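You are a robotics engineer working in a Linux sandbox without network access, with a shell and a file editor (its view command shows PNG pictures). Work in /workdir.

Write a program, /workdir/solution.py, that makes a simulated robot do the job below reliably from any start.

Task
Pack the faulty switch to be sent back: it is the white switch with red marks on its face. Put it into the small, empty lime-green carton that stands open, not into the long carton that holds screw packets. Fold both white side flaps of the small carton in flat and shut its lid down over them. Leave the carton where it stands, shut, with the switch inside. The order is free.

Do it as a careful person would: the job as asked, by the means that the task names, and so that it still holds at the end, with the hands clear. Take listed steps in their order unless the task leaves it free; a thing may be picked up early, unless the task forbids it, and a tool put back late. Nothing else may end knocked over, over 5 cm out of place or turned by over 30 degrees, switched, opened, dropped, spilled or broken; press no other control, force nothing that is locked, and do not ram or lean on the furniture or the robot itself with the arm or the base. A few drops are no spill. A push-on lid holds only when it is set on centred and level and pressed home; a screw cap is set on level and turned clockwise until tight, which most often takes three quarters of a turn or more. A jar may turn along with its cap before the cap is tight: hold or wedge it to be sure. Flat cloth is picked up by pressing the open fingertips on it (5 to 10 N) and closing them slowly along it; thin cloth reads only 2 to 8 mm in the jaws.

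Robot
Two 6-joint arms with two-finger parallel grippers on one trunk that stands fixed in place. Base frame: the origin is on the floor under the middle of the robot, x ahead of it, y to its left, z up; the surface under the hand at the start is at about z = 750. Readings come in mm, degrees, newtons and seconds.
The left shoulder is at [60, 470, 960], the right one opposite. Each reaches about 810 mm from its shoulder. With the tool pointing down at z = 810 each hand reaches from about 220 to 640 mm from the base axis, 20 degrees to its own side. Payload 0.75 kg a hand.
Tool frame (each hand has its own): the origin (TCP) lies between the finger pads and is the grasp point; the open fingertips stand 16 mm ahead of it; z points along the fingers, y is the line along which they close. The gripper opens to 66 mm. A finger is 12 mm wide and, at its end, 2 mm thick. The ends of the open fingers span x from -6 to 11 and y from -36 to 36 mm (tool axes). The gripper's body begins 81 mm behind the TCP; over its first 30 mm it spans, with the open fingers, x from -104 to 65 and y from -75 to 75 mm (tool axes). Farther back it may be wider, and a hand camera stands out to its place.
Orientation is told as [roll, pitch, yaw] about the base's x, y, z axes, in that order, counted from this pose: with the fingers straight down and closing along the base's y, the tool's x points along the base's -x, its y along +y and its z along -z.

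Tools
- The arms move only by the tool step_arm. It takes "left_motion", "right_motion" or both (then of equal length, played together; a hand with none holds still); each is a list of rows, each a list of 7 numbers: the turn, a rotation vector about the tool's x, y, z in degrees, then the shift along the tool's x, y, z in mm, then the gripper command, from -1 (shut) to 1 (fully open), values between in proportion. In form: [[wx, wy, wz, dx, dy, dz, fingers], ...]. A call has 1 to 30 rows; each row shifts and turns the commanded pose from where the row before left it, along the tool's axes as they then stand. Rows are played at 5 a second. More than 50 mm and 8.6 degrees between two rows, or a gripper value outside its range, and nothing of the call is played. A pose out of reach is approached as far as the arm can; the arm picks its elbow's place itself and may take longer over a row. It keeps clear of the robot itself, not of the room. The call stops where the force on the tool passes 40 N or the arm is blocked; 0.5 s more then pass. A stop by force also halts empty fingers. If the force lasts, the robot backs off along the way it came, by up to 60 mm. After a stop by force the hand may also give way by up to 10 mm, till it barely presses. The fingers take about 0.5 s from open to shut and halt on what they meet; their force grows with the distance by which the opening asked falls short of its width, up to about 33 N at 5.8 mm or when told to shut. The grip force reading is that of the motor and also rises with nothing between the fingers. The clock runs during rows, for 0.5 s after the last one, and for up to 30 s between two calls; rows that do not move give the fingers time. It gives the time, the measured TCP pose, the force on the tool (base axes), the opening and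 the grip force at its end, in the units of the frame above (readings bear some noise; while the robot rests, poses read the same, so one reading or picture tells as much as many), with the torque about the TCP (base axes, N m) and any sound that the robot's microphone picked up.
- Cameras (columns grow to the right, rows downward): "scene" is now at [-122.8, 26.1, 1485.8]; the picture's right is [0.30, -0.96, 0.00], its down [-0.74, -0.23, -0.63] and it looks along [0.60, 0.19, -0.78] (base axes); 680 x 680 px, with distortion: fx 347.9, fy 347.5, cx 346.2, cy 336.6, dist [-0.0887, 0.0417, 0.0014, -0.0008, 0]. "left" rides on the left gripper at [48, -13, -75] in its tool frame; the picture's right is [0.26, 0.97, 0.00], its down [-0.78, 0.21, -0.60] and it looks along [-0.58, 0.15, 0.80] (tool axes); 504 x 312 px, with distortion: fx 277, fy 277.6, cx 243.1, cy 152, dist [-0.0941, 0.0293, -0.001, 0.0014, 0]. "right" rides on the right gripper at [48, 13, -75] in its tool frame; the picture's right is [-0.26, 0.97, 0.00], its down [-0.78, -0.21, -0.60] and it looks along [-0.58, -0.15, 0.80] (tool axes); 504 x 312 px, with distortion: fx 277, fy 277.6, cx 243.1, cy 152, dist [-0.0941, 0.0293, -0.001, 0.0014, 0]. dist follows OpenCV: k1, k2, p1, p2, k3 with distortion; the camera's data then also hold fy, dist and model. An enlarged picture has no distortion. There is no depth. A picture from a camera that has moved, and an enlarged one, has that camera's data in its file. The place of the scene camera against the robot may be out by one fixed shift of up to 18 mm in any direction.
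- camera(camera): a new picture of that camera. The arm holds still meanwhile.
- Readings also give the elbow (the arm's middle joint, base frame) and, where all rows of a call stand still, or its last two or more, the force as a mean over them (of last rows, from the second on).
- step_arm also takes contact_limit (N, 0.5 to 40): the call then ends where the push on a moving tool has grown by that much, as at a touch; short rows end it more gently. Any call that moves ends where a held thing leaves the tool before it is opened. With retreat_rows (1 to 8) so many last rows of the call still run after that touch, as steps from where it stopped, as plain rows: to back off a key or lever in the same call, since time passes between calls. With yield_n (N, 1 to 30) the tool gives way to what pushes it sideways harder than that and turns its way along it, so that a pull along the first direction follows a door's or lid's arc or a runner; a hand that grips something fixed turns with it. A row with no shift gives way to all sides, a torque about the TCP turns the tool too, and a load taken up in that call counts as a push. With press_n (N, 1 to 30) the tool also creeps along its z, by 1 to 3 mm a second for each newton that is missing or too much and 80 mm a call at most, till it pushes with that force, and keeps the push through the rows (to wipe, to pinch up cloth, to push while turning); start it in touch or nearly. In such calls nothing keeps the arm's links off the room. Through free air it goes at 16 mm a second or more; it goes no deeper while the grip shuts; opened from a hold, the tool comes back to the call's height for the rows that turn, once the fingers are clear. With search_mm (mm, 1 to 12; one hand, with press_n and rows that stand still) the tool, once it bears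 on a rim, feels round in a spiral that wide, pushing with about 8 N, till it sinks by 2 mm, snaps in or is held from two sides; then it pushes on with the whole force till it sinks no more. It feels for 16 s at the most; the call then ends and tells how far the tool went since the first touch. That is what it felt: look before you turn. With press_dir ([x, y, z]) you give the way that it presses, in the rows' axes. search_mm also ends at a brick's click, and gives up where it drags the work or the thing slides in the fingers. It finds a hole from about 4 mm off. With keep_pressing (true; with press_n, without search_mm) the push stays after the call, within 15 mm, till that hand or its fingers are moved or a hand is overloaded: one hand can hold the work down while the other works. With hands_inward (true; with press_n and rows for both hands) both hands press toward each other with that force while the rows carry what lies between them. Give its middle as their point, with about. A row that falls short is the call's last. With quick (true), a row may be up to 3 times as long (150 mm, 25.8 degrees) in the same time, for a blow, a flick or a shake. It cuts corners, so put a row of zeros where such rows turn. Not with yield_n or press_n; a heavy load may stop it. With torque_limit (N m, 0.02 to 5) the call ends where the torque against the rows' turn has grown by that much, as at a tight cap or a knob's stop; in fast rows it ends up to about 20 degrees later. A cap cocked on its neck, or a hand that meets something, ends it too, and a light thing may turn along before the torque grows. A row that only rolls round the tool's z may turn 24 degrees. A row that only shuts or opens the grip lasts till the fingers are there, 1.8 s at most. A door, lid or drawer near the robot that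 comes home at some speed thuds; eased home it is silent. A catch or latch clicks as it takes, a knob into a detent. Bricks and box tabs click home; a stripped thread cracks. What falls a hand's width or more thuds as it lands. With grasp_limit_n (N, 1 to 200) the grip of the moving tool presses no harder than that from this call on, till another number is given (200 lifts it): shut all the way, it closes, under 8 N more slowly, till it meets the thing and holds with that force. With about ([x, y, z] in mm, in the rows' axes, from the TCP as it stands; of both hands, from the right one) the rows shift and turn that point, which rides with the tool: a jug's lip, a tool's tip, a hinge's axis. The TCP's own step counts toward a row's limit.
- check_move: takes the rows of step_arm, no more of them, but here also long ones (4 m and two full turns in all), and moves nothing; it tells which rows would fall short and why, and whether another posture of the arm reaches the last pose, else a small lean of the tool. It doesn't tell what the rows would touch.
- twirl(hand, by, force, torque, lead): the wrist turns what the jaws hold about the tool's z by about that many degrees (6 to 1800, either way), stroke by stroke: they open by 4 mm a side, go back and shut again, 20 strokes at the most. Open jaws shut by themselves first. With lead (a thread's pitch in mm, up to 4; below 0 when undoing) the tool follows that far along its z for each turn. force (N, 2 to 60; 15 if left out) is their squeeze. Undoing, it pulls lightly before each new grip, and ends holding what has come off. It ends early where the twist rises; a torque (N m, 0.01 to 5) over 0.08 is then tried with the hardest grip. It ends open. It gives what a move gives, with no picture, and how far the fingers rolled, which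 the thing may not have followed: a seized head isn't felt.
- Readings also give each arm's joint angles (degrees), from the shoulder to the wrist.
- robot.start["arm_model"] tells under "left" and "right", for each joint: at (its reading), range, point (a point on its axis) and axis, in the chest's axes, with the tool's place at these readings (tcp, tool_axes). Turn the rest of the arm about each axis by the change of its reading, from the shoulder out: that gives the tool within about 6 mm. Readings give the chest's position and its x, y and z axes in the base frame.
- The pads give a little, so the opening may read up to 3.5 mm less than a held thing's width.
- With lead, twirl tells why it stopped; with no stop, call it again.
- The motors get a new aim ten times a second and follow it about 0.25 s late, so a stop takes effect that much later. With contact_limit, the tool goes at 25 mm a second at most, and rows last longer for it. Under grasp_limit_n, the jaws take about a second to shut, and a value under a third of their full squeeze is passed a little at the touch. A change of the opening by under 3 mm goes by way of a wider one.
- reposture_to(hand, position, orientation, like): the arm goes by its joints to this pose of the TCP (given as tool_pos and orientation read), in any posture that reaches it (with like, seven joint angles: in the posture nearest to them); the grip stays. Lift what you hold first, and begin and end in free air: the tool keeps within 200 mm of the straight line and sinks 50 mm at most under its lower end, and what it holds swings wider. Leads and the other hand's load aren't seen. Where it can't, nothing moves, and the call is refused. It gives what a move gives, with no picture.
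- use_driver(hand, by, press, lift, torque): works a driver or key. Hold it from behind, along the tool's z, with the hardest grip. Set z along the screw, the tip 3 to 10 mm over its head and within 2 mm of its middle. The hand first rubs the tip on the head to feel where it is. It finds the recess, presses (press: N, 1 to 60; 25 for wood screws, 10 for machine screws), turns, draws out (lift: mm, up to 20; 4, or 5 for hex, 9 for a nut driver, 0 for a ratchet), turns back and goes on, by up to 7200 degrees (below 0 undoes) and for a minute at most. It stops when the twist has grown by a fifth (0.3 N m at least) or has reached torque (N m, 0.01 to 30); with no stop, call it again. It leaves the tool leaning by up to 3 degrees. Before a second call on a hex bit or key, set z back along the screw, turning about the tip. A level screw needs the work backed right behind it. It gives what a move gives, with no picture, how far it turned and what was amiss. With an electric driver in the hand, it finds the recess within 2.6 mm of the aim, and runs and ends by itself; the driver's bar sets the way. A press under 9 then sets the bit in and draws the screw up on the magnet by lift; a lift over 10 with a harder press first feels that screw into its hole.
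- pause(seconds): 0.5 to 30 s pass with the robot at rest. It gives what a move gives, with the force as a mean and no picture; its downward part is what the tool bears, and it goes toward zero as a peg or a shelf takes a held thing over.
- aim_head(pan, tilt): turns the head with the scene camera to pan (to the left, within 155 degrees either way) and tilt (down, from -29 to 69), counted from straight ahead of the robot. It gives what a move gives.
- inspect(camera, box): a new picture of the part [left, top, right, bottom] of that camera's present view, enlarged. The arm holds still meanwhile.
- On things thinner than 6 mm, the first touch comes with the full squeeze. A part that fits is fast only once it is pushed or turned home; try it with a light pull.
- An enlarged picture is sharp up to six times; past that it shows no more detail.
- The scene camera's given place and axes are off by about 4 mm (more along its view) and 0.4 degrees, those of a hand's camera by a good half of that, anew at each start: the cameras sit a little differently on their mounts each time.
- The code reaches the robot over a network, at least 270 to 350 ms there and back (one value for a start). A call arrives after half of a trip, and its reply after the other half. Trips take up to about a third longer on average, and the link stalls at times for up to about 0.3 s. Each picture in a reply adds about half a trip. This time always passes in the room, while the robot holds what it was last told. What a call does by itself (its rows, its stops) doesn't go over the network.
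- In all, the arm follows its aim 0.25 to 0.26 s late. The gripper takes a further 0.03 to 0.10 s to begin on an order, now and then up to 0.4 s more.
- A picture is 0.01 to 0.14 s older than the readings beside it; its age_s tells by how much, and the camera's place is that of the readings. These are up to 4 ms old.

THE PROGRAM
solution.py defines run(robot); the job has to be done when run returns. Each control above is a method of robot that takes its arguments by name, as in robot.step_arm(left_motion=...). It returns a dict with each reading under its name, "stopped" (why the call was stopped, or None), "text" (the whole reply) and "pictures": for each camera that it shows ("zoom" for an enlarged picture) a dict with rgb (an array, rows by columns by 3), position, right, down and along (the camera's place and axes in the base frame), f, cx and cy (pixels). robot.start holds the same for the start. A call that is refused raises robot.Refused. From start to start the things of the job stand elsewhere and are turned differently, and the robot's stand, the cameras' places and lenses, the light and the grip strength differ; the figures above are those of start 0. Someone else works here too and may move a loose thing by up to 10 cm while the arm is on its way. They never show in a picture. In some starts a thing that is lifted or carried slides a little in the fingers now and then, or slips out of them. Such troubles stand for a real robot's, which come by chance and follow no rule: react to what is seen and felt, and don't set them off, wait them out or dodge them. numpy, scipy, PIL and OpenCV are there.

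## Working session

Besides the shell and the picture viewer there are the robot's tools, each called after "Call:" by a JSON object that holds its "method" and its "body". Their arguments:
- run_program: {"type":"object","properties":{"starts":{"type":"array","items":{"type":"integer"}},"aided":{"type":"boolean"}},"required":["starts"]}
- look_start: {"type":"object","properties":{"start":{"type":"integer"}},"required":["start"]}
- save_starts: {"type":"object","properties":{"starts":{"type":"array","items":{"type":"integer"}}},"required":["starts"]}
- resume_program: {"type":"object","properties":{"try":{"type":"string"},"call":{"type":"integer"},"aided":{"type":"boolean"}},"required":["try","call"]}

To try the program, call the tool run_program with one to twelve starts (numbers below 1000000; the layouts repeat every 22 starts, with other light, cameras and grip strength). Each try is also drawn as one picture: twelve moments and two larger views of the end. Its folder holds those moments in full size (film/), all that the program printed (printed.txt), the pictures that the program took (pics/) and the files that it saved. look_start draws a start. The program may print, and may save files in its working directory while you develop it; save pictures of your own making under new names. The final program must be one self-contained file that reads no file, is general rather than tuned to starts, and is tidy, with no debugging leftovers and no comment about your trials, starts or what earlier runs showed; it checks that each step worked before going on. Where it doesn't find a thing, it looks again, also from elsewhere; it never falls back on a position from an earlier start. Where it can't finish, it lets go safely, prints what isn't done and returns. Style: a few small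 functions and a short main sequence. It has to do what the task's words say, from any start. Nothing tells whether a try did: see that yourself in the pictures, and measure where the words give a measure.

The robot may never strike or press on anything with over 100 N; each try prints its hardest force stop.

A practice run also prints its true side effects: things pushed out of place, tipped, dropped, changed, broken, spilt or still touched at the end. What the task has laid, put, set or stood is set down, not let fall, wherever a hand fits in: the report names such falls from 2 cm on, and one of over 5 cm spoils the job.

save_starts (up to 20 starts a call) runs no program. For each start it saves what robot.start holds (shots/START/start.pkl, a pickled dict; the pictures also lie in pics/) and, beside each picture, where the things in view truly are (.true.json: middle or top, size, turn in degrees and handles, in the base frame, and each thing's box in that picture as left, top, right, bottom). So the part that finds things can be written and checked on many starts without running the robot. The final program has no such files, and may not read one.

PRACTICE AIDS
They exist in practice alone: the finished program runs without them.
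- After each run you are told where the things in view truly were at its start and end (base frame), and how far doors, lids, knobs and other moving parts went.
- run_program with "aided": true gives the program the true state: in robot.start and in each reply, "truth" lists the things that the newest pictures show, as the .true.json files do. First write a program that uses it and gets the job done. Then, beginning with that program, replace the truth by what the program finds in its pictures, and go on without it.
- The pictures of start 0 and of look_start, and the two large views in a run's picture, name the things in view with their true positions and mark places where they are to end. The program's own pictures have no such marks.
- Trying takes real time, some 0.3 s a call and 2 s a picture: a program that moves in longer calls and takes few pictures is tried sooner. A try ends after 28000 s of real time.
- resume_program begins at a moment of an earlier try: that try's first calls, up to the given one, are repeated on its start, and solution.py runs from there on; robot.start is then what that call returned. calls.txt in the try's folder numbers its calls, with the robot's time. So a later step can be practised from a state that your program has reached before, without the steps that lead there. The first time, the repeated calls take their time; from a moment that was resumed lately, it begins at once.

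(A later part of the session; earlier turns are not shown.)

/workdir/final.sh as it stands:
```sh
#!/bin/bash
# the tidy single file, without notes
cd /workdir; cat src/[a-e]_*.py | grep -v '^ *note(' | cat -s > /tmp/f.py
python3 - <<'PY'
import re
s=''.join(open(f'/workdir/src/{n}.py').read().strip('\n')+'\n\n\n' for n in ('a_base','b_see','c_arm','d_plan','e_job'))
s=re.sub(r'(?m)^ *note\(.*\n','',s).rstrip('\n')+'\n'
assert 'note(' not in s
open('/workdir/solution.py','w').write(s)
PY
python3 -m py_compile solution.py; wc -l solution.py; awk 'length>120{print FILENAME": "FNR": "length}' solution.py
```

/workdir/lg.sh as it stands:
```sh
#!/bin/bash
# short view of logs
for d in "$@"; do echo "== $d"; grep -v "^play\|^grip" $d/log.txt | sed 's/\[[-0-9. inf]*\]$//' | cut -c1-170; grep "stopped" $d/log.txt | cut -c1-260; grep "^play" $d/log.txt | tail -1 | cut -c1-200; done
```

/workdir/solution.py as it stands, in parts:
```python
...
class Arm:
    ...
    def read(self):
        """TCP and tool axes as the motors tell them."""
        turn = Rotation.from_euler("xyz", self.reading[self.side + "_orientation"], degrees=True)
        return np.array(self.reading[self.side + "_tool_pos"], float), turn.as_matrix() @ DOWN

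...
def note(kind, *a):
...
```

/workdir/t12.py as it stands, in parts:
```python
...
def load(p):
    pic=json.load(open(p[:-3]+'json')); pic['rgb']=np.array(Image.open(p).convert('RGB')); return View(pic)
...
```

Call:
{"method": "run_program", "body": {"starts": [140,150,126,124,120,123]}}

```text
start 140: the program ran to its end; ended at 338 s after 170 calls; force stops 0; side effects: none; picture: runs/026_start140/film.png
truly, at the start (base frame, mm): red-crossed returned switch middle [399.0, -169.0, 758.0], turned -154.0 degrees; small lime carton middle [368.0, 114.0, 782.0], turned 115.0 degrees; small lime carton left flap middle [413.0, 3.0, 838.0], turned to 130.0 degrees (shut 0.0, open 175.0); small lime carton right flap middle [311.0, 220.0, 838.0], turned to 130.0 degrees (shut 0.0, open 175.0); small lime carton lid middle [272.0, 68.0, 870.0], turned to 130.2 degrees (shut 0.0, open 170.0); piano switch rocker middle [399.0, -169.0, 769.0], turned to 0.0 degrees (shut 0.0, open 10.0); green card scrap middle [510.0, -66.0, 753.0], its own corners [[481.0, -50.0, 753.0], [516.0, -98.0, 753.0], [539.0, -82.0, 752.0], [504.0, -34.0, 754.0]], 100% lying open; clear wrapper middle [549.0, 214.0, 756.0], its own corners [[491.0, 188.0, 756.0], [597.0, 173.0, 753.0], [607.0, 239.0, 760.0], [502.0, 257.0, 753.0]], 100% lying open; clear wrapper middle [534.0, -175.0, 754.0], its own corners [[563.0, -232.0, 752.0], [580.0, -133.0, 752.0], [510.0, -117.0, 755.0], [485.0, -213.0, 752.0]], 98% lying open; blue bottle cap middle [345.0, 453.0, 758.0], turned -90.0 degrees; clear wrapper middle [554.0, 117.0, 755.0], its own corners [[495.0, 136.0, 753.0], [565.0, 54.0, 753.0], [614.0, 100.0, 755.0], [546.0, 178.0, 757.0]], 98% lying open; clear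 wrapper middle [583.0, 311.0, 757.0], its own corners [[528.0, 325.0, 755.0], [583.0, 255.0, 755.0], [638.0, 295.0, 762.0], [585.0, 365.0, 758.0]], 100% lying open; clear wrapper middle [598.0, 11.0, 755.0], its own corners [[552.0, -14.0, 752.0], [626.0, -32.0, 764.0], [645.0, 32.0, 752.0], [567.0, 55.0, 754.0]], 95% lying open; small brown card middle [635.0, 301.0, 753.0], its own corners [[488.0, 196.0, 753.0], [788.0, 205.0, 752.0], [781.0, 405.0, 752.0], [482.0, 396.0, 752.0]], 100% lying open; piano switch rocker middle [659.0, -66.0, 771.0], turned to 0.0 degrees (shut 0.0, open 10.0); clear wrapper middle [660.0, 208.0, 756.0], its own corners [[646.0, 148.0, 755.0], [718.0, 203.0, 756.0], [672.0, 266.0, 767.0], [603.0, 218.0, 754.0]], 98% lying open
truly, at the end (base frame, mm): red-crossed returned switch middle [387.0, 123.0, 760.0], turned 26.0 degrees; small lime carton middle [370.0, 112.0, 782.0], turned 115.0 degrees; small lime carton left flap middle [393.0, 49.0, 813.0], turned to 0.0 degrees (shut 0.0, open 175.0); small lime carton right flap middle [336.0, 169.0, 813.0], turned to 0.0 degrees (shut 0.0, open 175.0); small lime carton lid middle [377.0, 115.0, 815.0], turned to -0.0 degrees (shut 0.0, open 170.0); blue bottle cap middle [345.0, 453.0, 758.0], turned -90.0 degrees; blanking plate middle [454.0, -576.0, 768.0], turned 180.0 degrees; spare phone middle [314.0, -618.0, 755.0], turned -82.0 degrees; blanking plate middle [518.0, -565.0, 782.0], turned -97.0 degrees; blanking plate middle [503.0, -573.0, 766.0], turned 37.0 degrees; blanking plate middle [506.0, -600.0, 765.0], turned -180.0 degrees; blanking plate middle [542.0, -561.0, 764.0], turned -96.0 degrees; green bottle cap middle [491.0, -638.0, 762.0], turned -90.0 degrees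; earbud case lid middle [399.0, -718.0, 774.0], turned to -0.0 degrees (shut 0.0, open 100.0); red tester power switch middle [290.0, 755.0, 807.0], turned to -7.0 degrees (shut -7.0, open 7.0); fennel sachet middle [505.0, -639.0, 754.0], its own corners [[464.0, -604.0, 754.0], [464.0, -674.0, 754.0], [545.0, -674.0, 754.0], [545.0, -604.0, 754.0]], 100% lying open
truly, parts that move: small lime carton left flap turns from 0 (shut) to 175 (open) degrees: 130 at the start, -0 to 130.1 on the way, 0 at the end; small lime carton right flap turns from 0 (shut) to 175 (open) degrees: 130 at the start, -0 to 130.2 on the way, 0 at the end; small lime carton lid turns from 0 (shut) to 170 (open) degrees: 130.2 at the start, -0 to 130.9 on the way, -0 at the end; piano switch rocker turns from 0 (shut) to 10 (open) degrees: 0 at the start, 0 to 0 on the way, 0 at the end; piano switch rocker turns from 0 (shut) to 10 (open) degrees: 0 at the start, 0 to 0 on the way, 0 at the end; earbud case lid turns from 0 (shut) to 100 (open) degrees: -0 at the start, -0 to -0 on the way, -0 at the end; red tester power switch turns from -7 (shut) to 7 (open) degrees: -7 at the start, -7 to -7 on the way, -7 at the end; piano switch rocker turns from 0 (shut) to 10 (open) degrees: 0 at the start, 0 to 0 on the way, 0 at the end
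Done: the switch is in the carton, with the flaps folded in and the lid shut.

start 150: the program ran to its end; ended at 322 s after 167 calls; force stops 0; side effects: none; picture: runs/026_start150/film.png
truly, at the start (base frame, mm): red-crossed returned switch middle [273.0, -228.0, 758.0], turned 103.0 degrees; small lime carton middle [338.0, 123.0, 782.0], turned 133.0 degrees; small lime carton left flap middle [414.0, 30.0, 838.0], turned to 130.0 degrees (shut 0.0, open 175.0); small lime carton right flap middle [252.0, 207.0, 838.0], turned to 130.0 degrees (shut 0.0, open 175.0); small lime carton lid middle [260.0, 51.0, 870.0], turned to 130.2 degrees (shut 0.0, open 170.0); blue bottle cap middle [298.0, 310.0, 758.0], turned -90.0 degrees; clear wrapper middle [583.0, 360.0, 757.0], its own corners [[529.0, 375.0, 755.0], [583.0, 305.0, 755.0], [638.0, 345.0, 762.0], [585.0, 415.0, 758.0]], 100% lying open; clear wrapper middle [549.0, 264.0, 756.0], its own corners [[491.0, 238.0, 756.0], [597.0, 223.0, 753.0], [607.0, 289.0, 760.0], [502.0, 307.0, 753.0]], 100% lying open; piano switch rocker middle [273.0, -228.0, 769.0], turned to 0.0 degrees (shut 0.0, open 10.0); small brown card middle [635.0, 350.0, 753.0], its own corners [[488.0, 246.0, 753.0], [788.0, 255.0, 752.0], [781.0, 455.0, 752.0], [482.0, 446.0, 752.0]], 100% lying open; green card scrap middle [510.0, -16.0, 753.0], its own corners [[481.0, 0.0, 753.0], [516.0, -49.0, 753.0], [539.0, -32.0, 752.0], [504.0, 16.0, 754.0]], 100% lying open; torn-open carton middle [612.0, 550.0, 753.0], its own corners [[481.0, 454.0, 754.0], [736.0, 446.0, 757.0], [743.0, 645.0, 752.0], [488.0, 654.0, 754.0]], 100% lying open; clear wrapper middle [554.0, 166.0, 755.0], its own corners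 [[495.0, 186.0, 753.0], [565.0, 104.0, 753.0], [614.0, 150.0, 755.0], [546.0, 227.0, 757.0]], 98% lying open; clear wrapper middle [534.0, -125.0, 754.0], its own corners [[563.0, -182.0, 752.0], [580.0, -83.0, 752.0], [510.0, -67.0, 755.0], [485.0, -164.0, 752.0]], 98% lying open; clear wrapper middle [660.0, 258.0, 756.0], its own corners [[646.0, 198.0, 755.0], [718.0, 253.0, 756.0], [672.0, 316.0, 767.0], [603.0, 268.0, 754.0]], 98% lying open; clear wrapper middle [698.0, 369.0, 758.0], its own corners [[649.0, 408.0, 764.0], [685.0, 309.0, 760.0], [744.0, 328.0, 754.0], [716.0, 428.0, 753.0]], 91% lying open
truly, at the end (base frame, mm): red-crossed returned switch middle [342.0, 125.0, 760.0], turned -138.0 degrees; small lime carton middle [339.0, 121.0, 782.0], turned 132.0 degrees; small lime carton left flap middle [379.0, 68.0, 813.0], turned to 0.0 degrees (shut 0.0, open 175.0); small lime carton right flap middle [289.0, 166.0, 813.0], turned to 0.0 degrees (shut 0.0, open 175.0); small lime carton lid middle [344.0, 126.0, 815.0], turned to -0.0 degrees (shut 0.0, open 170.0); blanking plate middle [454.0, -526.0, 768.0], turned 180.0 degrees; spare phone middle [314.0, -568.0, 755.0], turned -82.0 degrees; blanking plate middle [518.0, -515.0, 782.0], turned -97.0 degrees; blanking plate middle [503.0, -523.0, 766.0], turned 37.0 degrees; blanking plate middle [505.0, -550.0, 765.0], turned -180.0 degrees; blue bottle cap middle [298.0, 310.0, 758.0], turned -90.0 degrees; earbud case lid middle [399.0, -668.0, 774.0], turned to -0.0 degrees (shut 0.0, open 100.0); green bottle cap middle [491.0, -588.0, 762.0], turned -90.0 degrees; blanking plate middle [542.0, -511.0, 764.0], turned -97.0 degrees; earbud case middle [399.0, -667.0, 760.0], turned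 -42.0 degrees; fennel sachet middle [504.0, -589.0, 754.0], its own corners [[464.0, -554.0, 754.0], [464.0, -624.0, 754.0], [545.0, -624.0, 754.0], [545.0, -554.0, 754.0]], 100% lying open
truly, parts that move: small lime carton left flap turns from 0 (shut) to 175 (open) degrees: 130 at the start, -0 to 130.1 on the way, 0 at the end; small lime carton right flap turns from 0 (shut) to 175 (open) degrees: 130 at the start, -0 to 130.2 on the way, 0 at the end; small lime carton lid turns from 0 (shut) to 170 (open) degrees: 130.2 at the start, -0 to 130.7 on the way, -0 at the end; piano switch rocker turns from 0 (shut) to 10 (open) degrees: 0 at the start, 0 to 0 on the way, 0 at the end; earbud case lid turns from 0 (shut) to 100 (open) degrees: -0 at the start, -0 to -0 on the way, -0 at the end; piano switch rocker turns from 0 (shut) to 10 (open) degrees: 0 at the start, 0 to 0 on the way, 0 at the end; piano switch rocker turns from 0 (shut) to 10 (open) degrees: 0 at the start, 0 to 0 on the way, 0 at the end; piano switch rocker turns from 0 (shut) to 10 (open) degrees: 0 at the start, 0 to 0 on the way, 0 at the end
Done: the switch is in the carton, with the flaps folded in and the lid shut.

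start 126: the program ran to its end; ended at 250 s after 125 calls; force stops 0; side effects: none; picture: runs/026_start126/film.png
truly, at the start (base frame, mm): red-crossed returned switch middle [349.0, -99.0, 758.0], turned -120.0 degrees; small lime carton middle [300.0, 152.0, 782.0], turned -86.0 degrees; small lime carton left flap middle [298.0, 272.0, 838.0], turned to 130.0 degrees (shut 0.0, open 175.0); small lime carton right flap middle [315.0, 33.0, 838.0], turned to 130.0 degrees (shut 0.0, open 175.0); small lime carton lid middle [406.0, 159.0, 870.0], turned to 130.2 degrees (shut 0.0, open 170.0); piano switch rocker middle [349.0, -99.0, 769.0], turned to 0.0 degrees (shut 0.0, open 10.0); green card scrap middle [460.0, 34.0, 753.0], its own corners [[431.0, 50.0, 753.0], [466.0, 2.0, 753.0], [489.0, 18.0, 752.0], [454.0, 66.0, 754.0]], 100% lying open; clear wrapper middle [484.0, -75.0, 754.0], its own corners [[513.0, -132.0, 752.0], [530.0, -33.0, 752.0], [460.0, -17.0, 755.0], [435.0, -113.0, 752.0]], 98% lying open; piano switch rocker middle [609.0, 34.0, 771.0], turned to 0.0 degrees (shut 0.0, open 10.0); wrapped piano switch middle [609.0, 34.0, 761.0], turned -35.0 degrees; piano switch rocker middle [617.0, -96.0, 771.0], turned to 0.0 degrees (shut 0.0, open 10.0); clear switch sleeve middle [610.0, -114.0, 761.0], its own corners [[610.0, -52.0, 762.0], [570.0, -165.0, 759.0], [608.0, -179.0, 759.0], [650.0, -66.0, 762.0]], 84% lying open; wrapped piano switch middle [617.0, -96.0, 761.0], turned -110.0 degrees; clear switch sleeve middle [625.0, 23.0, 761.0], its own corners [[564.0, 39.0, 762.0], [662.0, -29.0, 757.0], [686.0, 5.0, 757.0], [589.0, 74.0, 762.0]], 85% lying open; wrapped screw packet middle [599.0, -145.0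, 757.0], its own corners [[593.0, -122.0, 756.0], [578.0, -158.0, 756.0], [605.0, -169.0, 757.0], [618.0, -133.0, 757.0]], 100% lying open; clear wrapper middle [504.0, 217.0, 755.0], its own corners [[445.0, 236.0, 753.0], [515.0, 154.0, 753.0], [564.0, 200.0, 755.0], [496.0, 278.0, 757.0]], 98% lying open
truly, at the end (base frame, mm): red-crossed returned switch middle [309.0, 152.0, 760.0], turned 6.0 degrees; small lime carton middle [301.0, 153.0, 782.0], turned -86.0 degrees; small lime carton left flap middle [303.0, 219.0, 813.0], turned to 0.0 degrees (shut 0.0, open 175.0); small lime carton right flap middle [312.0, 87.0, 813.0], turned to 0.0 degrees (shut 0.0, open 175.0); small lime carton lid middle [294.0, 152.0, 815.0], turned to -0.0 degrees (shut 0.0, open 170.0); blanking plate middle [404.0, -476.0, 768.0], turned 180.0 degrees; blanking plate middle [468.0, -465.0, 782.0], turned -97.0 degrees; blue bottle cap middle [295.0, 407.0, 758.0], turned -90.0 degrees; blanking plate middle [453.0, -473.0, 766.0], turned 37.0 degrees; blanking plate middle [456.0, -500.0, 765.0], turned -180.0 degrees; green bottle cap middle [441.0, -538.0, 762.0], turned -90.0 degrees; spare phone middle [264.0, -518.0, 755.0], turned -82.0 degrees; earbud case lid middle [349.0, -618.0, 774.0], turned to -0.0 degrees (shut 0.0, open 100.0); blanking plate middle [492.0, -461.0, 764.0], turned -96.0 degrees; fennel sachet middle [455.0, -539.0, 754.0], its own corners [[414.0, -504.0, 754.0], [414.0, -574.0, 754.0], [495.0, -574.0, 754.0], [495.0, -504.0, 754.0]], 100% lying open; earbud case middle [349.0, -616.0, 760.0], turned -42.0 degrees
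truly, parts that move: small lime carton left flap turns from 0 (shut) to 175 (open) degrees: 130 at the start, -0 to 130.1 on the way, 0 at the end; small lime carton right flap turns from 0 (shut) to 175 (open) degrees: 130 at the start, -0 to 130.2 on the way, 0 at the end; small lime carton lid turns from 0 (shut) to 170 (open) degrees: 130.2 at the start, -0 to 130.8 on the way, -0 at the end; piano switch rocker turns from 0 (shut) to 10 (open) degrees: 0 at the start, 0 to 0 on the way, 0 at the end; piano switch rocker turns from 0 (shut) to 10 (open) degrees: 0 at the start, 0 to 0 on the way, 0 at the end; piano switch rocker turns from 0 (shut) to 10 (open) degrees: 0 at the start, 0 to 0 on the way, 0 at the end; earbud case lid turns from 0 (shut) to 100 (open) degrees: -0 at the start, -0 to -0 on the way, -0 at the end; piano switch rocker turns from 0 (shut) to 10 (open) degrees: 0 at the start, 0 to 0 on the way, 0 at the end
Done: the switch is in the carton, with the flaps folded in and the lid shut.

start 124: the program ran to its end; ended at 306 s after 160 calls; force stops 0; side effects: none; picture: runs/026_start124/film.png
truly, at the start (base frame, mm): red-crossed returned switch middle [447.0, -154.0, 758.0], turned -169.0 degrees; small lime carton middle [355.0, 253.0, 782.0], turned -39.0 degrees; small lime carton left flap middle [266.0, 334.0, 838.0], turned to 130.0 degrees (shut 0.0, open 175.0); small lime carton right flap middle [452.0, 183.0, 838.0], turned to 130.0 degrees (shut 0.0, open 175.0); small lime carton lid middle [422.0, 336.0, 870.0], turned to 130.2 degrees (shut 0.0, open 170.0); blanking plate middle [454.0, -526.0, 768.0], turned 180.0 degrees; blanking plate middle [518.0, -515.0, 782.0], turned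 -97.0 degrees; blanking plate middle [503.0, -523.0, 766.0], turned 37.0 degrees; blanking plate middle [506.0, -550.0, 765.0], turned -180.0 degrees; spare phone middle [314.0, -568.0, 755.0], turned -82.0 degrees; blanking plate middle [542.0, -511.0, 764.0], turned -96.0 degrees; green bottle cap middle [491.0, -588.0, 762.0], turned -90.0 degrees; fennel sachet middle [505.0, -589.0, 754.0], its own corners [[464.0, -554.0, 754.0], [464.0, -624.0, 754.0], [545.0, -624.0, 754.0], [545.0, -554.0, 754.0]], 100% lying open; blanking plate middle [576.0, -539.0, 774.0], turned 152.0 degrees; earbud case lid middle [399.0, -668.0, 774.0], turned to -0.0 degrees (shut 0.0, open 100.0); socket insert middle [571.0, -528.0, 760.0], turned 7.0 degrees
truly, at the end (base frame, mm): red-crossed returned switch middle [360.0, 250.0, 760.0], turned -128.0 degrees; small lime carton middle [356.0, 253.0, 782.0], turned -39.0 degrees; small lime carton left flap middle [308.0, 300.0, 813.0], turned to 0.0 degrees (shut 0.0, open 175.0); small lime carton right flap middle [412.0, 216.0, 813.0], turned to 0.0 degrees (shut 0.0, open 175.0); small lime carton lid middle [351.0, 247.0, 815.0], turned to -0.0 degrees (shut 0.0, open 170.0); blue bottle cap middle [345.0, 431.0, 758.0], turned -90.0 degrees; blanking plate middle [454.0, -526.0, 768.0], turned 180.0 degrees; spare phone middle [314.0, -568.0, 755.0], turned -82.0 degrees; blanking plate middle [518.0, -515.0, 782.0], turned -97.0 degrees; blanking plate middle [503.0, -523.0, 766.0], turned 37.0 degrees; blanking plate middle [506.0, -550.0, 765.0], turned -180.0 degrees; earbud case lid middle [399.0, -668.0, 774.0], turned to -0.0 degrees (shut 0.0, open 100.0); green bottle cap middle [491.0, -588.0, 762.0], turned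 -90.0 degrees; blanking plate middle [542.0, -511.0, 764.0], turned -96.0 degrees; earbud case middle [399.0, -666.0, 760.0], turned -42.0 degrees; fennel sachet middle [505.0, -589.0, 754.0], its own corners [[464.0, -554.0, 754.0], [464.0, -624.0, 754.0], [545.0, -624.0, 754.0], [545.0, -554.0, 754.0]], 100% lying open
truly, parts that move: small lime carton left flap turns from 0 (shut) to 175 (open) degrees: 130 at the start, -0 to 130.1 on the way, 0 at the end; small lime carton right flap turns from 0 (shut) to 175 (open) degrees: 130 at the start, -0 to 130.2 on the way, 0 at the end; small lime carton lid turns from 0 (shut) to 170 (open) degrees: 130.2 at the start, -0 to 130.8 on the way, -0 at the end; earbud case lid turns from 0 (shut) to 100 (open) degrees: -0 at the start, -0 to -0 on the way, -0 at the end; piano switch rocker turns from 0 (shut) to 10 (open) degrees: 0 at the start, 0 to 0 on the way, 0 at the end; piano switch rocker turns from 0 (shut) to 10 (open) degrees: 0 at the start, 0 to 0 on the way, 0 at the end; piano switch rocker turns from 0 (shut) to 10 (open) degrees: 0 at the start, 0 to 0 on the way, 0 at the end; red tester power switch turns from -7 (shut) to 7 (open) degrees: -7 at the start, -7 to -7 on the way, -7 at the end
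Done: the switch is in the carton, with the flaps folded in and the lid shut.

start 120: the program ran to its end; ended at 247 s after 128 calls; force stops 0; side effects: none; picture: runs/026_start120/film.png
truly, at the start (base frame, mm): red-crossed returned switch middle [436.0, -199.0, 758.0], turned -95.0 degrees; small lime carton middle [360.0, 81.0, 782.0], turned -3.0 degrees; small lime carton left flap middle [240.0, 93.0, 838.0], turned to 130.0 degrees (shut 0.0, open 175.0); small lime carton right flap middle [480.0, 82.0, 838.0], turned to 130.0 degrees (shut 0.0, open 175.0); small lime carton lid middle [365.0, 187.0, 870.0], turned to 130.2 degrees (shut 0.0, open 170.0); piano switch rocker middle [436.0, -199.0, 769.0], turned to 0.0 degrees (shut 0.0, open 10.0); green card scrap middle [510.0, 34.0, 753.0], its own corners [[481.0, 50.0, 753.0], [516.0, 1.0, 753.0], [539.0, 18.0, 752.0], [504.0, 66.0, 754.0]], 100% lying open; blue bottle cap middle [375.0, 360.0, 758.0], turned -90.0 degrees; clear wrapper middle [534.0, -75.0, 754.0], its own corners [[563.0, -132.0, 752.0], [580.0, -33.0, 752.0], [510.0, -17.0, 755.0], [485.0, -114.0, 752.0]], 98% lying open
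truly, at the end (base frame, mm): red-crossed returned switch middle [360.0, 70.0, 760.0], turned -92.0 degrees; small lime carton middle [360.0, 75.0, 782.0], turned -2.0 degrees; small lime carton left flap middle [294.0, 85.0, 813.0], turned to 0.0 degrees (shut 0.0, open 175.0); small lime carton right flap middle [427.0, 79.0, 813.0], turned to 0.0 degrees (shut 0.0, open 175.0); small lime carton lid middle [360.0, 68.0, 815.0], turned to -0.0 degrees (shut 0.0, open 170.0); spare phone middle [314.0, -518.0, 755.0], turned -82.0 degrees; blue bottle cap middle [375.0, 360.0, 758.0], turned -90.0 degrees; blanking plate middle [454.0, -476.0, 768.0], turned 180.0 degrees; earbud case lid middle [399.0, -618.0, 774.0], turned to -0.0 degrees (shut 0.0, open 100.0); earbud case middle [399.0, -617.0, 760.0], turned -42.0 degrees; blanking plate middle [518.0, -465.0, 782.0], turned -97.0 degrees; green bottle cap middle [491.0, -538.0, 762.0], turned -90.0 degrees; blanking plate middle [503.0, -473.0, 766.0], turned 37.0 degrees; blanking plate middle [505.0, -500.0, 765.0], turned -180.0 degrees; fennel sachet middle [505.0, -539.0, 754.0], its own corners [[464.0, -504.0, 754.0], [464.0, -574.0, 754.0], [545.0, -574.0, 754.0], [545.0, -504.0, 754.0]], 100% lying open; blanking plate middle [542.0, -461.0, 764.0], turned -97.0 degrees
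truly, parts that move: small lime carton left flap turns from 0 (shut) to 175 (open) degrees: 130 at the start, -0 to 130.1 on the way, 0 at the end; small lime carton right flap turns from 0 (shut) to 175 (open) degrees: 130 at the start, -0 to 130.2 on the way, 0 at the end; small lime carton lid turns from 0 (shut) to 170 (open) degrees: 130.2 at the start, -0 to 130.8 on the way, -0 at the end; piano switch rocker turns from 0 (shut) to 10 (open) degrees: 0 at the start, 0 to 0 on the way, 0 at the end; earbud case lid turns from 0 (shut) to 100 (open) degrees: -0 at the start, -0 to -0 on the way, -0 at the end; piano switch rocker turns from 0 (shut) to 10 (open) degrees: 0 at the start, 0 to 0 on the way, 0 at the end; piano switch rocker turns from 0 (shut) to 10 (open) degrees: 0 at the start, 0 to 0 on the way, 0 at the end; piano switch rocker turns from 0 (shut) to 10 (open) degrees: 0 at the start, 0 to 0 on the way, 0 at the end
Done: the switch is in the carton, with the flaps folded in and the lid shut.

start 123: the program ran to its end; ended at 256 s after 139 calls; force stops 0; side effects: none; picture: runs/026_start123/film.png
truly, at the start (base frame, mm): red-crossed returned switch middle [455.0, -357.0, 758.0], turned 29.0 degrees; small lime carton middle [437.0, -191.0, 784.0], turned 67.0 degrees; small lime carton left flap middle [383.0, -299.0, 839.0], turned to 130.2 degrees (shut 0.0, open 175.0); small lime carton right flap middle [476.0, -77.0, 839.0], turned to 130.0 degrees (shut 0.0, open 175.0); small lime carton lid middle [337.0, -149.0, 869.0], turned to 130.4 degrees (shut 0.0, open 170.0); piano switch rocker middle [455.0, -357.0, 769.0], turned to 0.0 degrees (shut 0.0, open 10.0); blue bottle cap middle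 [395.0, 183.0, 758.0], turned -90.0 degrees; blanking plate middle [504.0, -476.0, 768.0], turned 180.0 degrees; spare phone middle [364.0, -518.0, 755.0], turned -82.0 degrees; blanking plate middle [568.0, -465.0, 782.0], turned -97.0 degrees; blanking plate middle [553.0, -473.0, 766.0], turned 37.0 degrees; green card scrap middle [560.0, 34.0, 753.0], its own corners [[531.0, 50.0, 753.0], [566.0, 2.0, 753.0], [589.0, 18.0, 752.0], [554.0, 66.0, 754.0]], 100% lying open; blanking plate middle [556.0, -500.0, 765.0], turned -180.0 degrees; blanking plate middle [592.0, -461.0, 764.0], turned -96.0 degrees; green bottle cap middle [541.0, -538.0, 762.0], turned -90.0 degrees; clear wrapper middle [584.0, -75.0, 754.0], its own corners [[613.0, -132.0, 752.0], [630.0, -33.0, 752.0], [560.0, -17.0, 755.0], [535.0, -113.0, 752.0]], 98% lying open
truly, at the end (base frame, mm): small lime carton middle [436.0, -188.0, 784.0], turned 67.0 degrees; small lime carton left flap middle [403.0, -246.0, 814.0], turned to 0.0 degrees (shut 0.0, open 175.0); small lime carton right flap middle [456.0, -124.0, 814.0], turned to 0.0 degrees (shut 0.0, open 175.0); small lime carton lid middle [442.0, -190.0, 816.0], turned to -0.0 degrees (shut 0.0, open 170.0); spare phone middle [364.0, -518.0, 755.0], turned -82.0 degrees; blanking plate middle [504.0, -476.0, 768.0], turned 180.0 degrees; earbud case lid middle [449.0, -618.0, 774.0], turned to -0.0 degrees (shut 0.0, open 100.0); earbud case middle [449.0, -616.0, 760.0], turned -42.0 degrees; blanking plate middle [568.0, -465.0, 782.0], turned -97.0 degrees; blanking plate middle [553.0, -473.0, 766.0], turned 37.0 degrees; green bottle cap middle [541.0, -538.0, 762.0], turned -90.0 degrees; blanking plate middle [556.0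, -500.0, 765.0], turned -180.0 degrees; fennel sachet middle [555.0, -539.0, 754.0], its own corners [[514.0, -504.0, 754.0], [514.0, -574.0, 754.0], [595.0, -574.0, 754.0], [595.0, -504.0, 754.0]], 100% lying open; blanking plate middle [592.0, -461.0, 764.0], turned -96.0 degrees; blanking plate middle [626.0, -489.0, 774.0], turned 152.0 degrees; black phone middle [549.0, -649.0, 759.0], turned -71.0 degrees
truly, parts that move: small lime carton left flap turns from 0 (shut) to 175 (open) degrees: 130.2 at the start, -0 to 130.2 on the way, 0 at the end; small lime carton right flap turns from 0 (shut) to 175 (open) degrees: 130 at the start, -0 to 130.2 on the way, 0 at the end; small lime carton lid turns from 0 (shut) to 170 (open) degrees: 130.4 at the start, -0 to 131.7 on the way, -0 at the end; piano switch rocker turns from 0 (shut) to 10 (open) degrees: 0 at the start, 0 to 0 on the way, -0 at the end; earbud case lid turns from 0 (shut) to 100 (open) degrees: -0 at the start, -0 to -0 on the way, -0 at the end; piano switch rocker turns from 0 (shut) to 10 (open) degrees: 0 at the start, 0 to 0 on the way, 0 at the end; piano switch rocker turns from 0 (shut) to 10 (open) degrees: 0 at the start, 0 to 0 on the way, 0 at the end; piano switch rocker turns from 0 (shut) to 10 (open) degrees: 0 at the start, 0 to 0 on the way, 0 at the end
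Done: the switch is in the carton, with the flaps folded in and the lid shut.
```

```bash
cd /workdir; ./lg.sh runs/026_start123 | grep -v "^fit\|^sight" | cut -c1-200; grep -c trouble runs/026*/log.txt
```

```text
== runs/026_start123
spot None
spot None
spot None
spot None
spot None
spot None
spot [ 468.5 -363.6  750. ] -151.2
spot [ 468.8 -364.2  750. ] -151.2
routes
routes (np.float64(92.1), 'right', array([ 461., -369.,  754.,   13.,    7.,   29.]), array([ 468., -154.,  758.,    1.,   10.,   67.]))
spot [ 473.  -364.8  748.6] -151.5
spot [ 474.4 -365.2  748.8] -151.5
spot [ 472.6 -140.3  750. ] -113.4
play r 255.0 travel<park [ 347 -470 1066    1    1    0] err [-2.6  0.6  6. ] Fz 2.0 gap 0.0   
runs/026_start120/log.txt:0
runs/026_start123/log.txt:0
runs/026_start124/log.txt:0
runs/026_start126/log.txt:0
runs/026_start140/log.txt:0
runs/026_start150/log.txt:0
```

View /workdir/runs/026_start123/film.png

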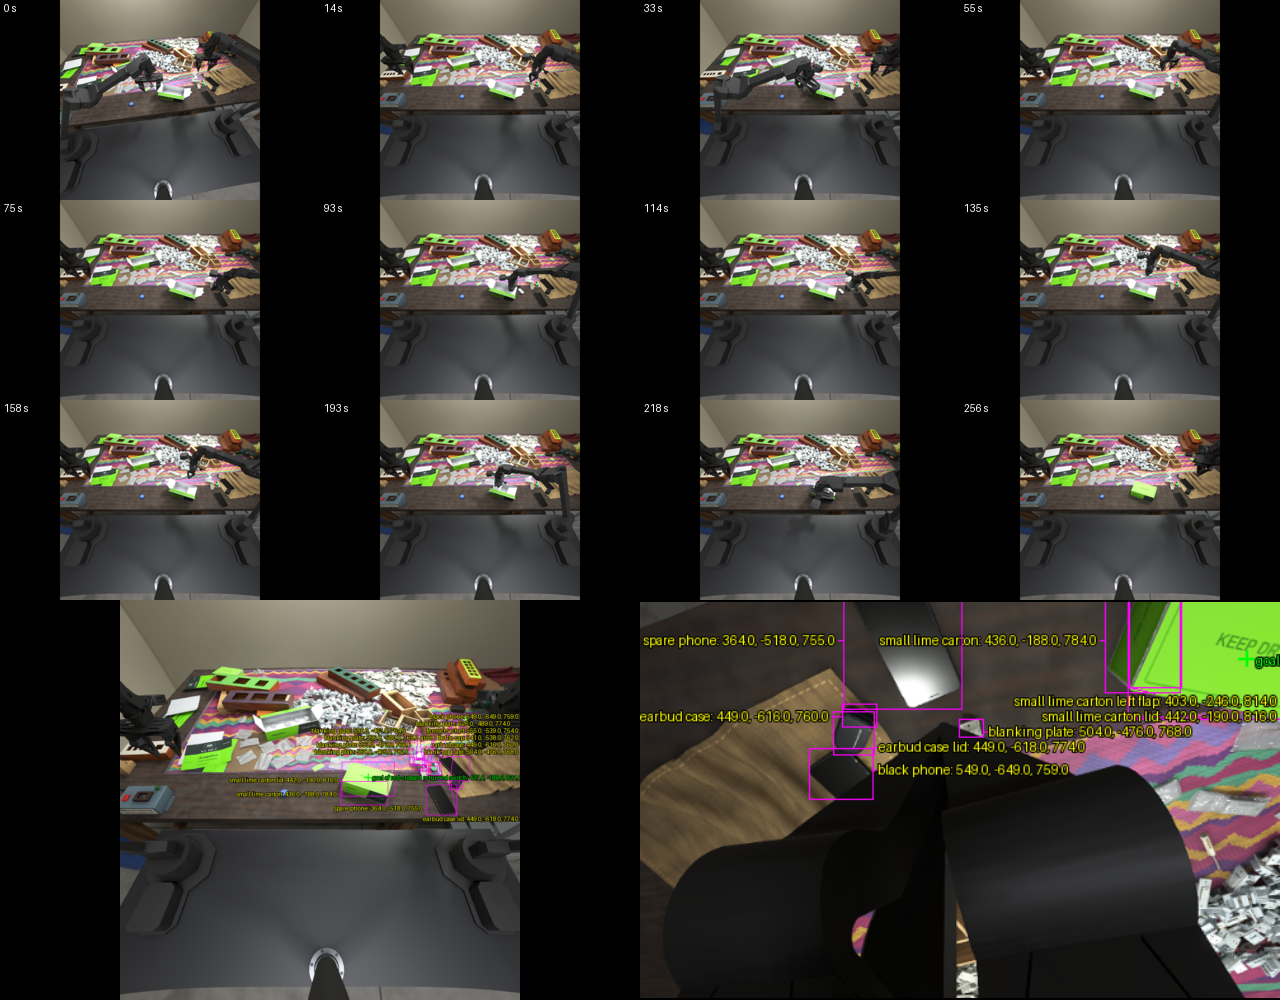

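```bash
cd /workdir && grep -H "Setback\|Not done" runs/01[5-9]*/printed.txt runs/02*/printed.txt | cut -c1-170 | uniq -c; ./final.sh; python3 - <<'EOF'
import ast,re
src=open('/workdir/solution.py').read()
t=ast.parse(src)
names=set()
for n in ast.walk(t):
    if isinstance(n,(ast.FunctionDef,ast.ClassDef)): names.add(n.name)
    elif isinstance(n,ast.Name) and isinstance(n.ctx,ast.Store): names.add(n.id)
    elif isinstance(n,ast.Attribute) and isinstance(n.ctx,ast.Store): names.add(n.attr)
    elif isinstance(n,ast.alias): names.add((n.asname or n.name).split('.')[0])
    elif isinstance(n,ast.arg): names.add(n.arg)
loads={n.id for n in ast.walk(t) if isinstance(n,ast.Name) and isinstance(n.ctx,ast.Load)}|{n.attr for n in ast.walk(t) if isinstance(n,ast.Attribute) and isinstance(n.ctx,ast.Load)}
print('unused',names-loads)
L=[(n.end_lineno-n.lineno+1,n.name) for n in ast.walk(t) if isinstance(n,ast.FunctionDef)]
print(len(L),sorted(L)[-8:])
EOF
```

```text
      1 runs/015_start34/printed.txt:Setback: the right arm was held back
      1 runs/016_start46/printed.txt:Setback: the right arm was held back
      2 runs/017_start39/printed.txt:Setback: the lid does not lie flat
      1 runs/017_start39/printed.txt:Setback: the carton has been moved
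      1 runs/017_start39/printed.txt:Not done: the lid is not folded flat, and the carton is not shut.
      1 runs/017_start45/printed.txt:Setback: the carton has been moved
      1 runs/017_start46/printed.txt:Setback: the right arm was stopped in row 1 (right hand): the force on the tool passed its limit at 53 N (the readings are from after the sto
      1 runs/017_start46/printed.txt:Setback: the switch with the red marks was not found
      1 runs/018_start83/printed.txt:Setback: the lid does not lie flat
      2 runs/018_start83/printed.txt:Setback: the carton has been moved
      1 runs/018_start83/printed.txt:Not done: the lid is not folded flat, and the carton is not shut.
      1 runs/019_start0/printed.txt:Setback: the switch has slipped out of the fingers
      1 runs/019_start28/printed.txt:Setback: the switch has slipped out of the fingers
      1 runs/019_start28/printed.txt:Setback: the switch with the red marks was not found
      1 runs/019_start3/printed.txt:Setback: the switch has slipped out of the fingers
      1 runs/019_start36/printed.txt:Setback: the switch has slipped out of the fingers
      1 runs/019_start7/printed.txt:Setback: the switch has slipped out of the fingers
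      1 runs/019_start7/printed.txt:Setback: the switch with the red marks was not found
      1 runs/019_start8/printed.txt:Setback: the switch has slipped out of the fingers
      1 runs/019_start8/printed.txt:Setback: the switch is still not in the carton
      1 runs/020_start28/printed.txt:Setback: the switch has slipped out of the fingers
      1 runs/020_start41/printed.txt:Setback: the switch has slipped out of the fingers
      1 runs/020_start41/printed.txt:Setback: the switch is no longer where it was
      1 runs/020_start7/printed.txt:Setback: the switch has slipped out of the fingers
      1 runs/021_start3/printed.txt:Setback: the carton has been moved
      1 runs/021_start3/printed.txt:Setback: the switch is no longer where it was
      1 runs/021_start3/printed.txt:Setback: the fingers missed the first side flap
      2 runs/021_start3/printed.txt:Setback: the small carton was not found
      1 runs/021_start3/printed.txt:Not done: the first side flap is not folded flat, and the carton is not shut.
      1 runs/021_start9/printed.txt:Setback: the carton has been moved
      1 runs/021_start9/printed.txt:Setback: the switch is no longer where it was
      2 runs/021_start9/printed.txt:Setback: the carton has been moved
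      1 runs/022_start91/printed.txt:Setback: the small carton was not found
      6 runs/025_start118/printed.txt:Setback: the switch is no longer where it was
      1 runs/025_start118/printed.txt:Not done: the switch is not in the carton, and the carton is not shut.
      1 runs/025_start128/printed.txt:Setback: the left arm was stopped in row 5 (left hand): the held thing left the tool; the commanded pose is now the measured one
1116 solution.py
unused {'_', 'run', '__init__'}
118 [(20, 'fold'), (21, 'play'), (23, 'pack_switch'), (28, 'fit_carton'), (28, 'fold_path'), (28, 'match_carton'), (31, 'find_edges'), (32, 'find_marked_plate')]
```

```bash
cd /workdir && cat > t33.py <<'EOF'
import glob,json,re,os,numpy as np
def true(s):
    g={x['name']:x for x in json.load(open(f'shots/{s%22}/pics/000_scene.true.json'))['things']}
    for c in ('left','right'):
        for x in json.load(open(f'shots/{s%22}/pics/000_{c}.true.json'))['things']: g.setdefault(x['name'],x)
    return g
for d in sorted(glob.glob('runs/01[5-8]_*')+glob.glob('runs/02[2-9]_*')):
    if not os.path.exists(d+'/log.txt'): continue
    s=int(d.split('start')[1]); g=true(s); L=open(d+'/log.txt').read()
    m=re.search(r'^spot \[\s*([-\d.]+)\s+([-\d.]+)',L,re.M); f=re.search(r'^fit 2 \S+ \[\s*([-\d.]+)\s+([-\d.]+)',L,re.M)
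    if not(m and f and 'red-crossed returned switch' in g): print(d,'-'); continue
    a=np.array([float(m[1]),float(m[2])])-g['red-crossed returned switch']['centre'][:2]; b=np.array([float(f[1]),float(f[2])])-g['small lime carton']['centre'][:2]
    print(d[5:],a.round(),b.round(),'<<<' if np.linalg.norm(a-b)>12 or np.linalg.norm(b)>25 else '',end=' | ')
EOF
python3 t33.py
```

```text
runs/015_start34 -
runs/015_start41 -
runs/015_start45 -
runs/015_start46 -
runs/016_start34 -
runs/016_start41 -
runs/016_start45 -
runs/016_start46 -
017_start34 [  5. -12.] [  8. -10.]  | 017_start39 [14.  9.] [11.  7.]  | 017_start45 [ 14. -13.] [  9. -10.]  | 017_start46 [11.  6.] [10.  4.]  | 018_start68 [-4. -8.] [-4. -4.]  | 018_start71 [-4. -0.] [-6.  1.]  | 018_start76 [-2.  9.] [-6.  5.]  | 018_start77 [-3.  1.] [-3. -4.]  | 018_start81 [  4. -13.] [  1. -11.]  | 018_start83 [11.  6.] [8. 2.]  | 022_start88 [-9. -2.] [-8. -3.]  | 022_start89 [-8. -0.] [-7.  1.]  | 022_start90 [ -7. -15.] [ -6. -12.]  | 022_start91 [ 4. -4.] [ 6. -4.]  | 022_start92 [-11.  -0.] [-9. -1.]  | 022_start93 [14. -6.] [15. -5.]  | 022_start94 [ 4. -8.] [ 1. -7.]  | 022_start95 [13.  7.] [12.  6.]  | 023_start100 [-1. 12.] [-2. 13.]  | 023_start101 [ 3. -0.] [ 3. -4.]  | 023_start102 [-2. -2.] [-6. -0.]  | 023_start96 [-0.  6.] [-2.  7.]  | 023_start97 [ 1. 11.] [ 2. 13.]  | 023_start98 [  1. -11.] [  2. -10.]  | 023_start99 [ 10. -14.] [ 10. -12.]  | 024_start103 [-6.  6.] [-7.  6.]  | 024_start104 [13.  4.] [14.  6.]  | 024_start105 [ 6. -2.] [5. 1.]  | 024_start106 [ 5. -6.] [ 8. -5.]  | 024_start107 [-3. -5.] [ 2. -6.]  | 024_start108 [ 3. -5.] [ 1. -4.]  | 024_start109 [-5. -4.] [-4. -2.]  | 025_start113 [-6.  7.] [-6.  8.]  | 025_start117 [-5.  4.] [-4.  3.]  | 025_start118 [-10.  -1.] [-8.  1.]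  | 025_start128 [10.  5.] [8. 8.]  | 026_start120 [13.  6.] [15.  7.]  | 026_start123 [14. -7.] [14. -8.]  | 026_start124 [2. 2.] [0. 3.]  | 026_start126 [ 6. -6.] [ 5. -4.]  | 026_start140 [6. 0.] [6. 3.]  | 026_start150 [ 11. -10.] [12. -8.]  | 
```

```bash
cd /workdir && cp -r src src_v9 && cp solution.py /workdir/final_v9.py; python3 -c "
import random
random.seed(5)
print([random.randrange(50,45000)*22+r for r in (0,1,2,3,4,5,6,7,9,11,12,15)])
print([random.randrange(50,45000)*22+r for r in (17,19,20,21,8,18,13,14,16,10)])"; grep -c "note(" solution.py
```

```text
[899184, 369381, 518014, 941185, 765296, 42905, 672436, 360169, 936791, 75867, 227250, 164333]
[537147, 677399, 356618, 550087, 785078, 148122, 828599, 360594, 20014, 313576]
0
```

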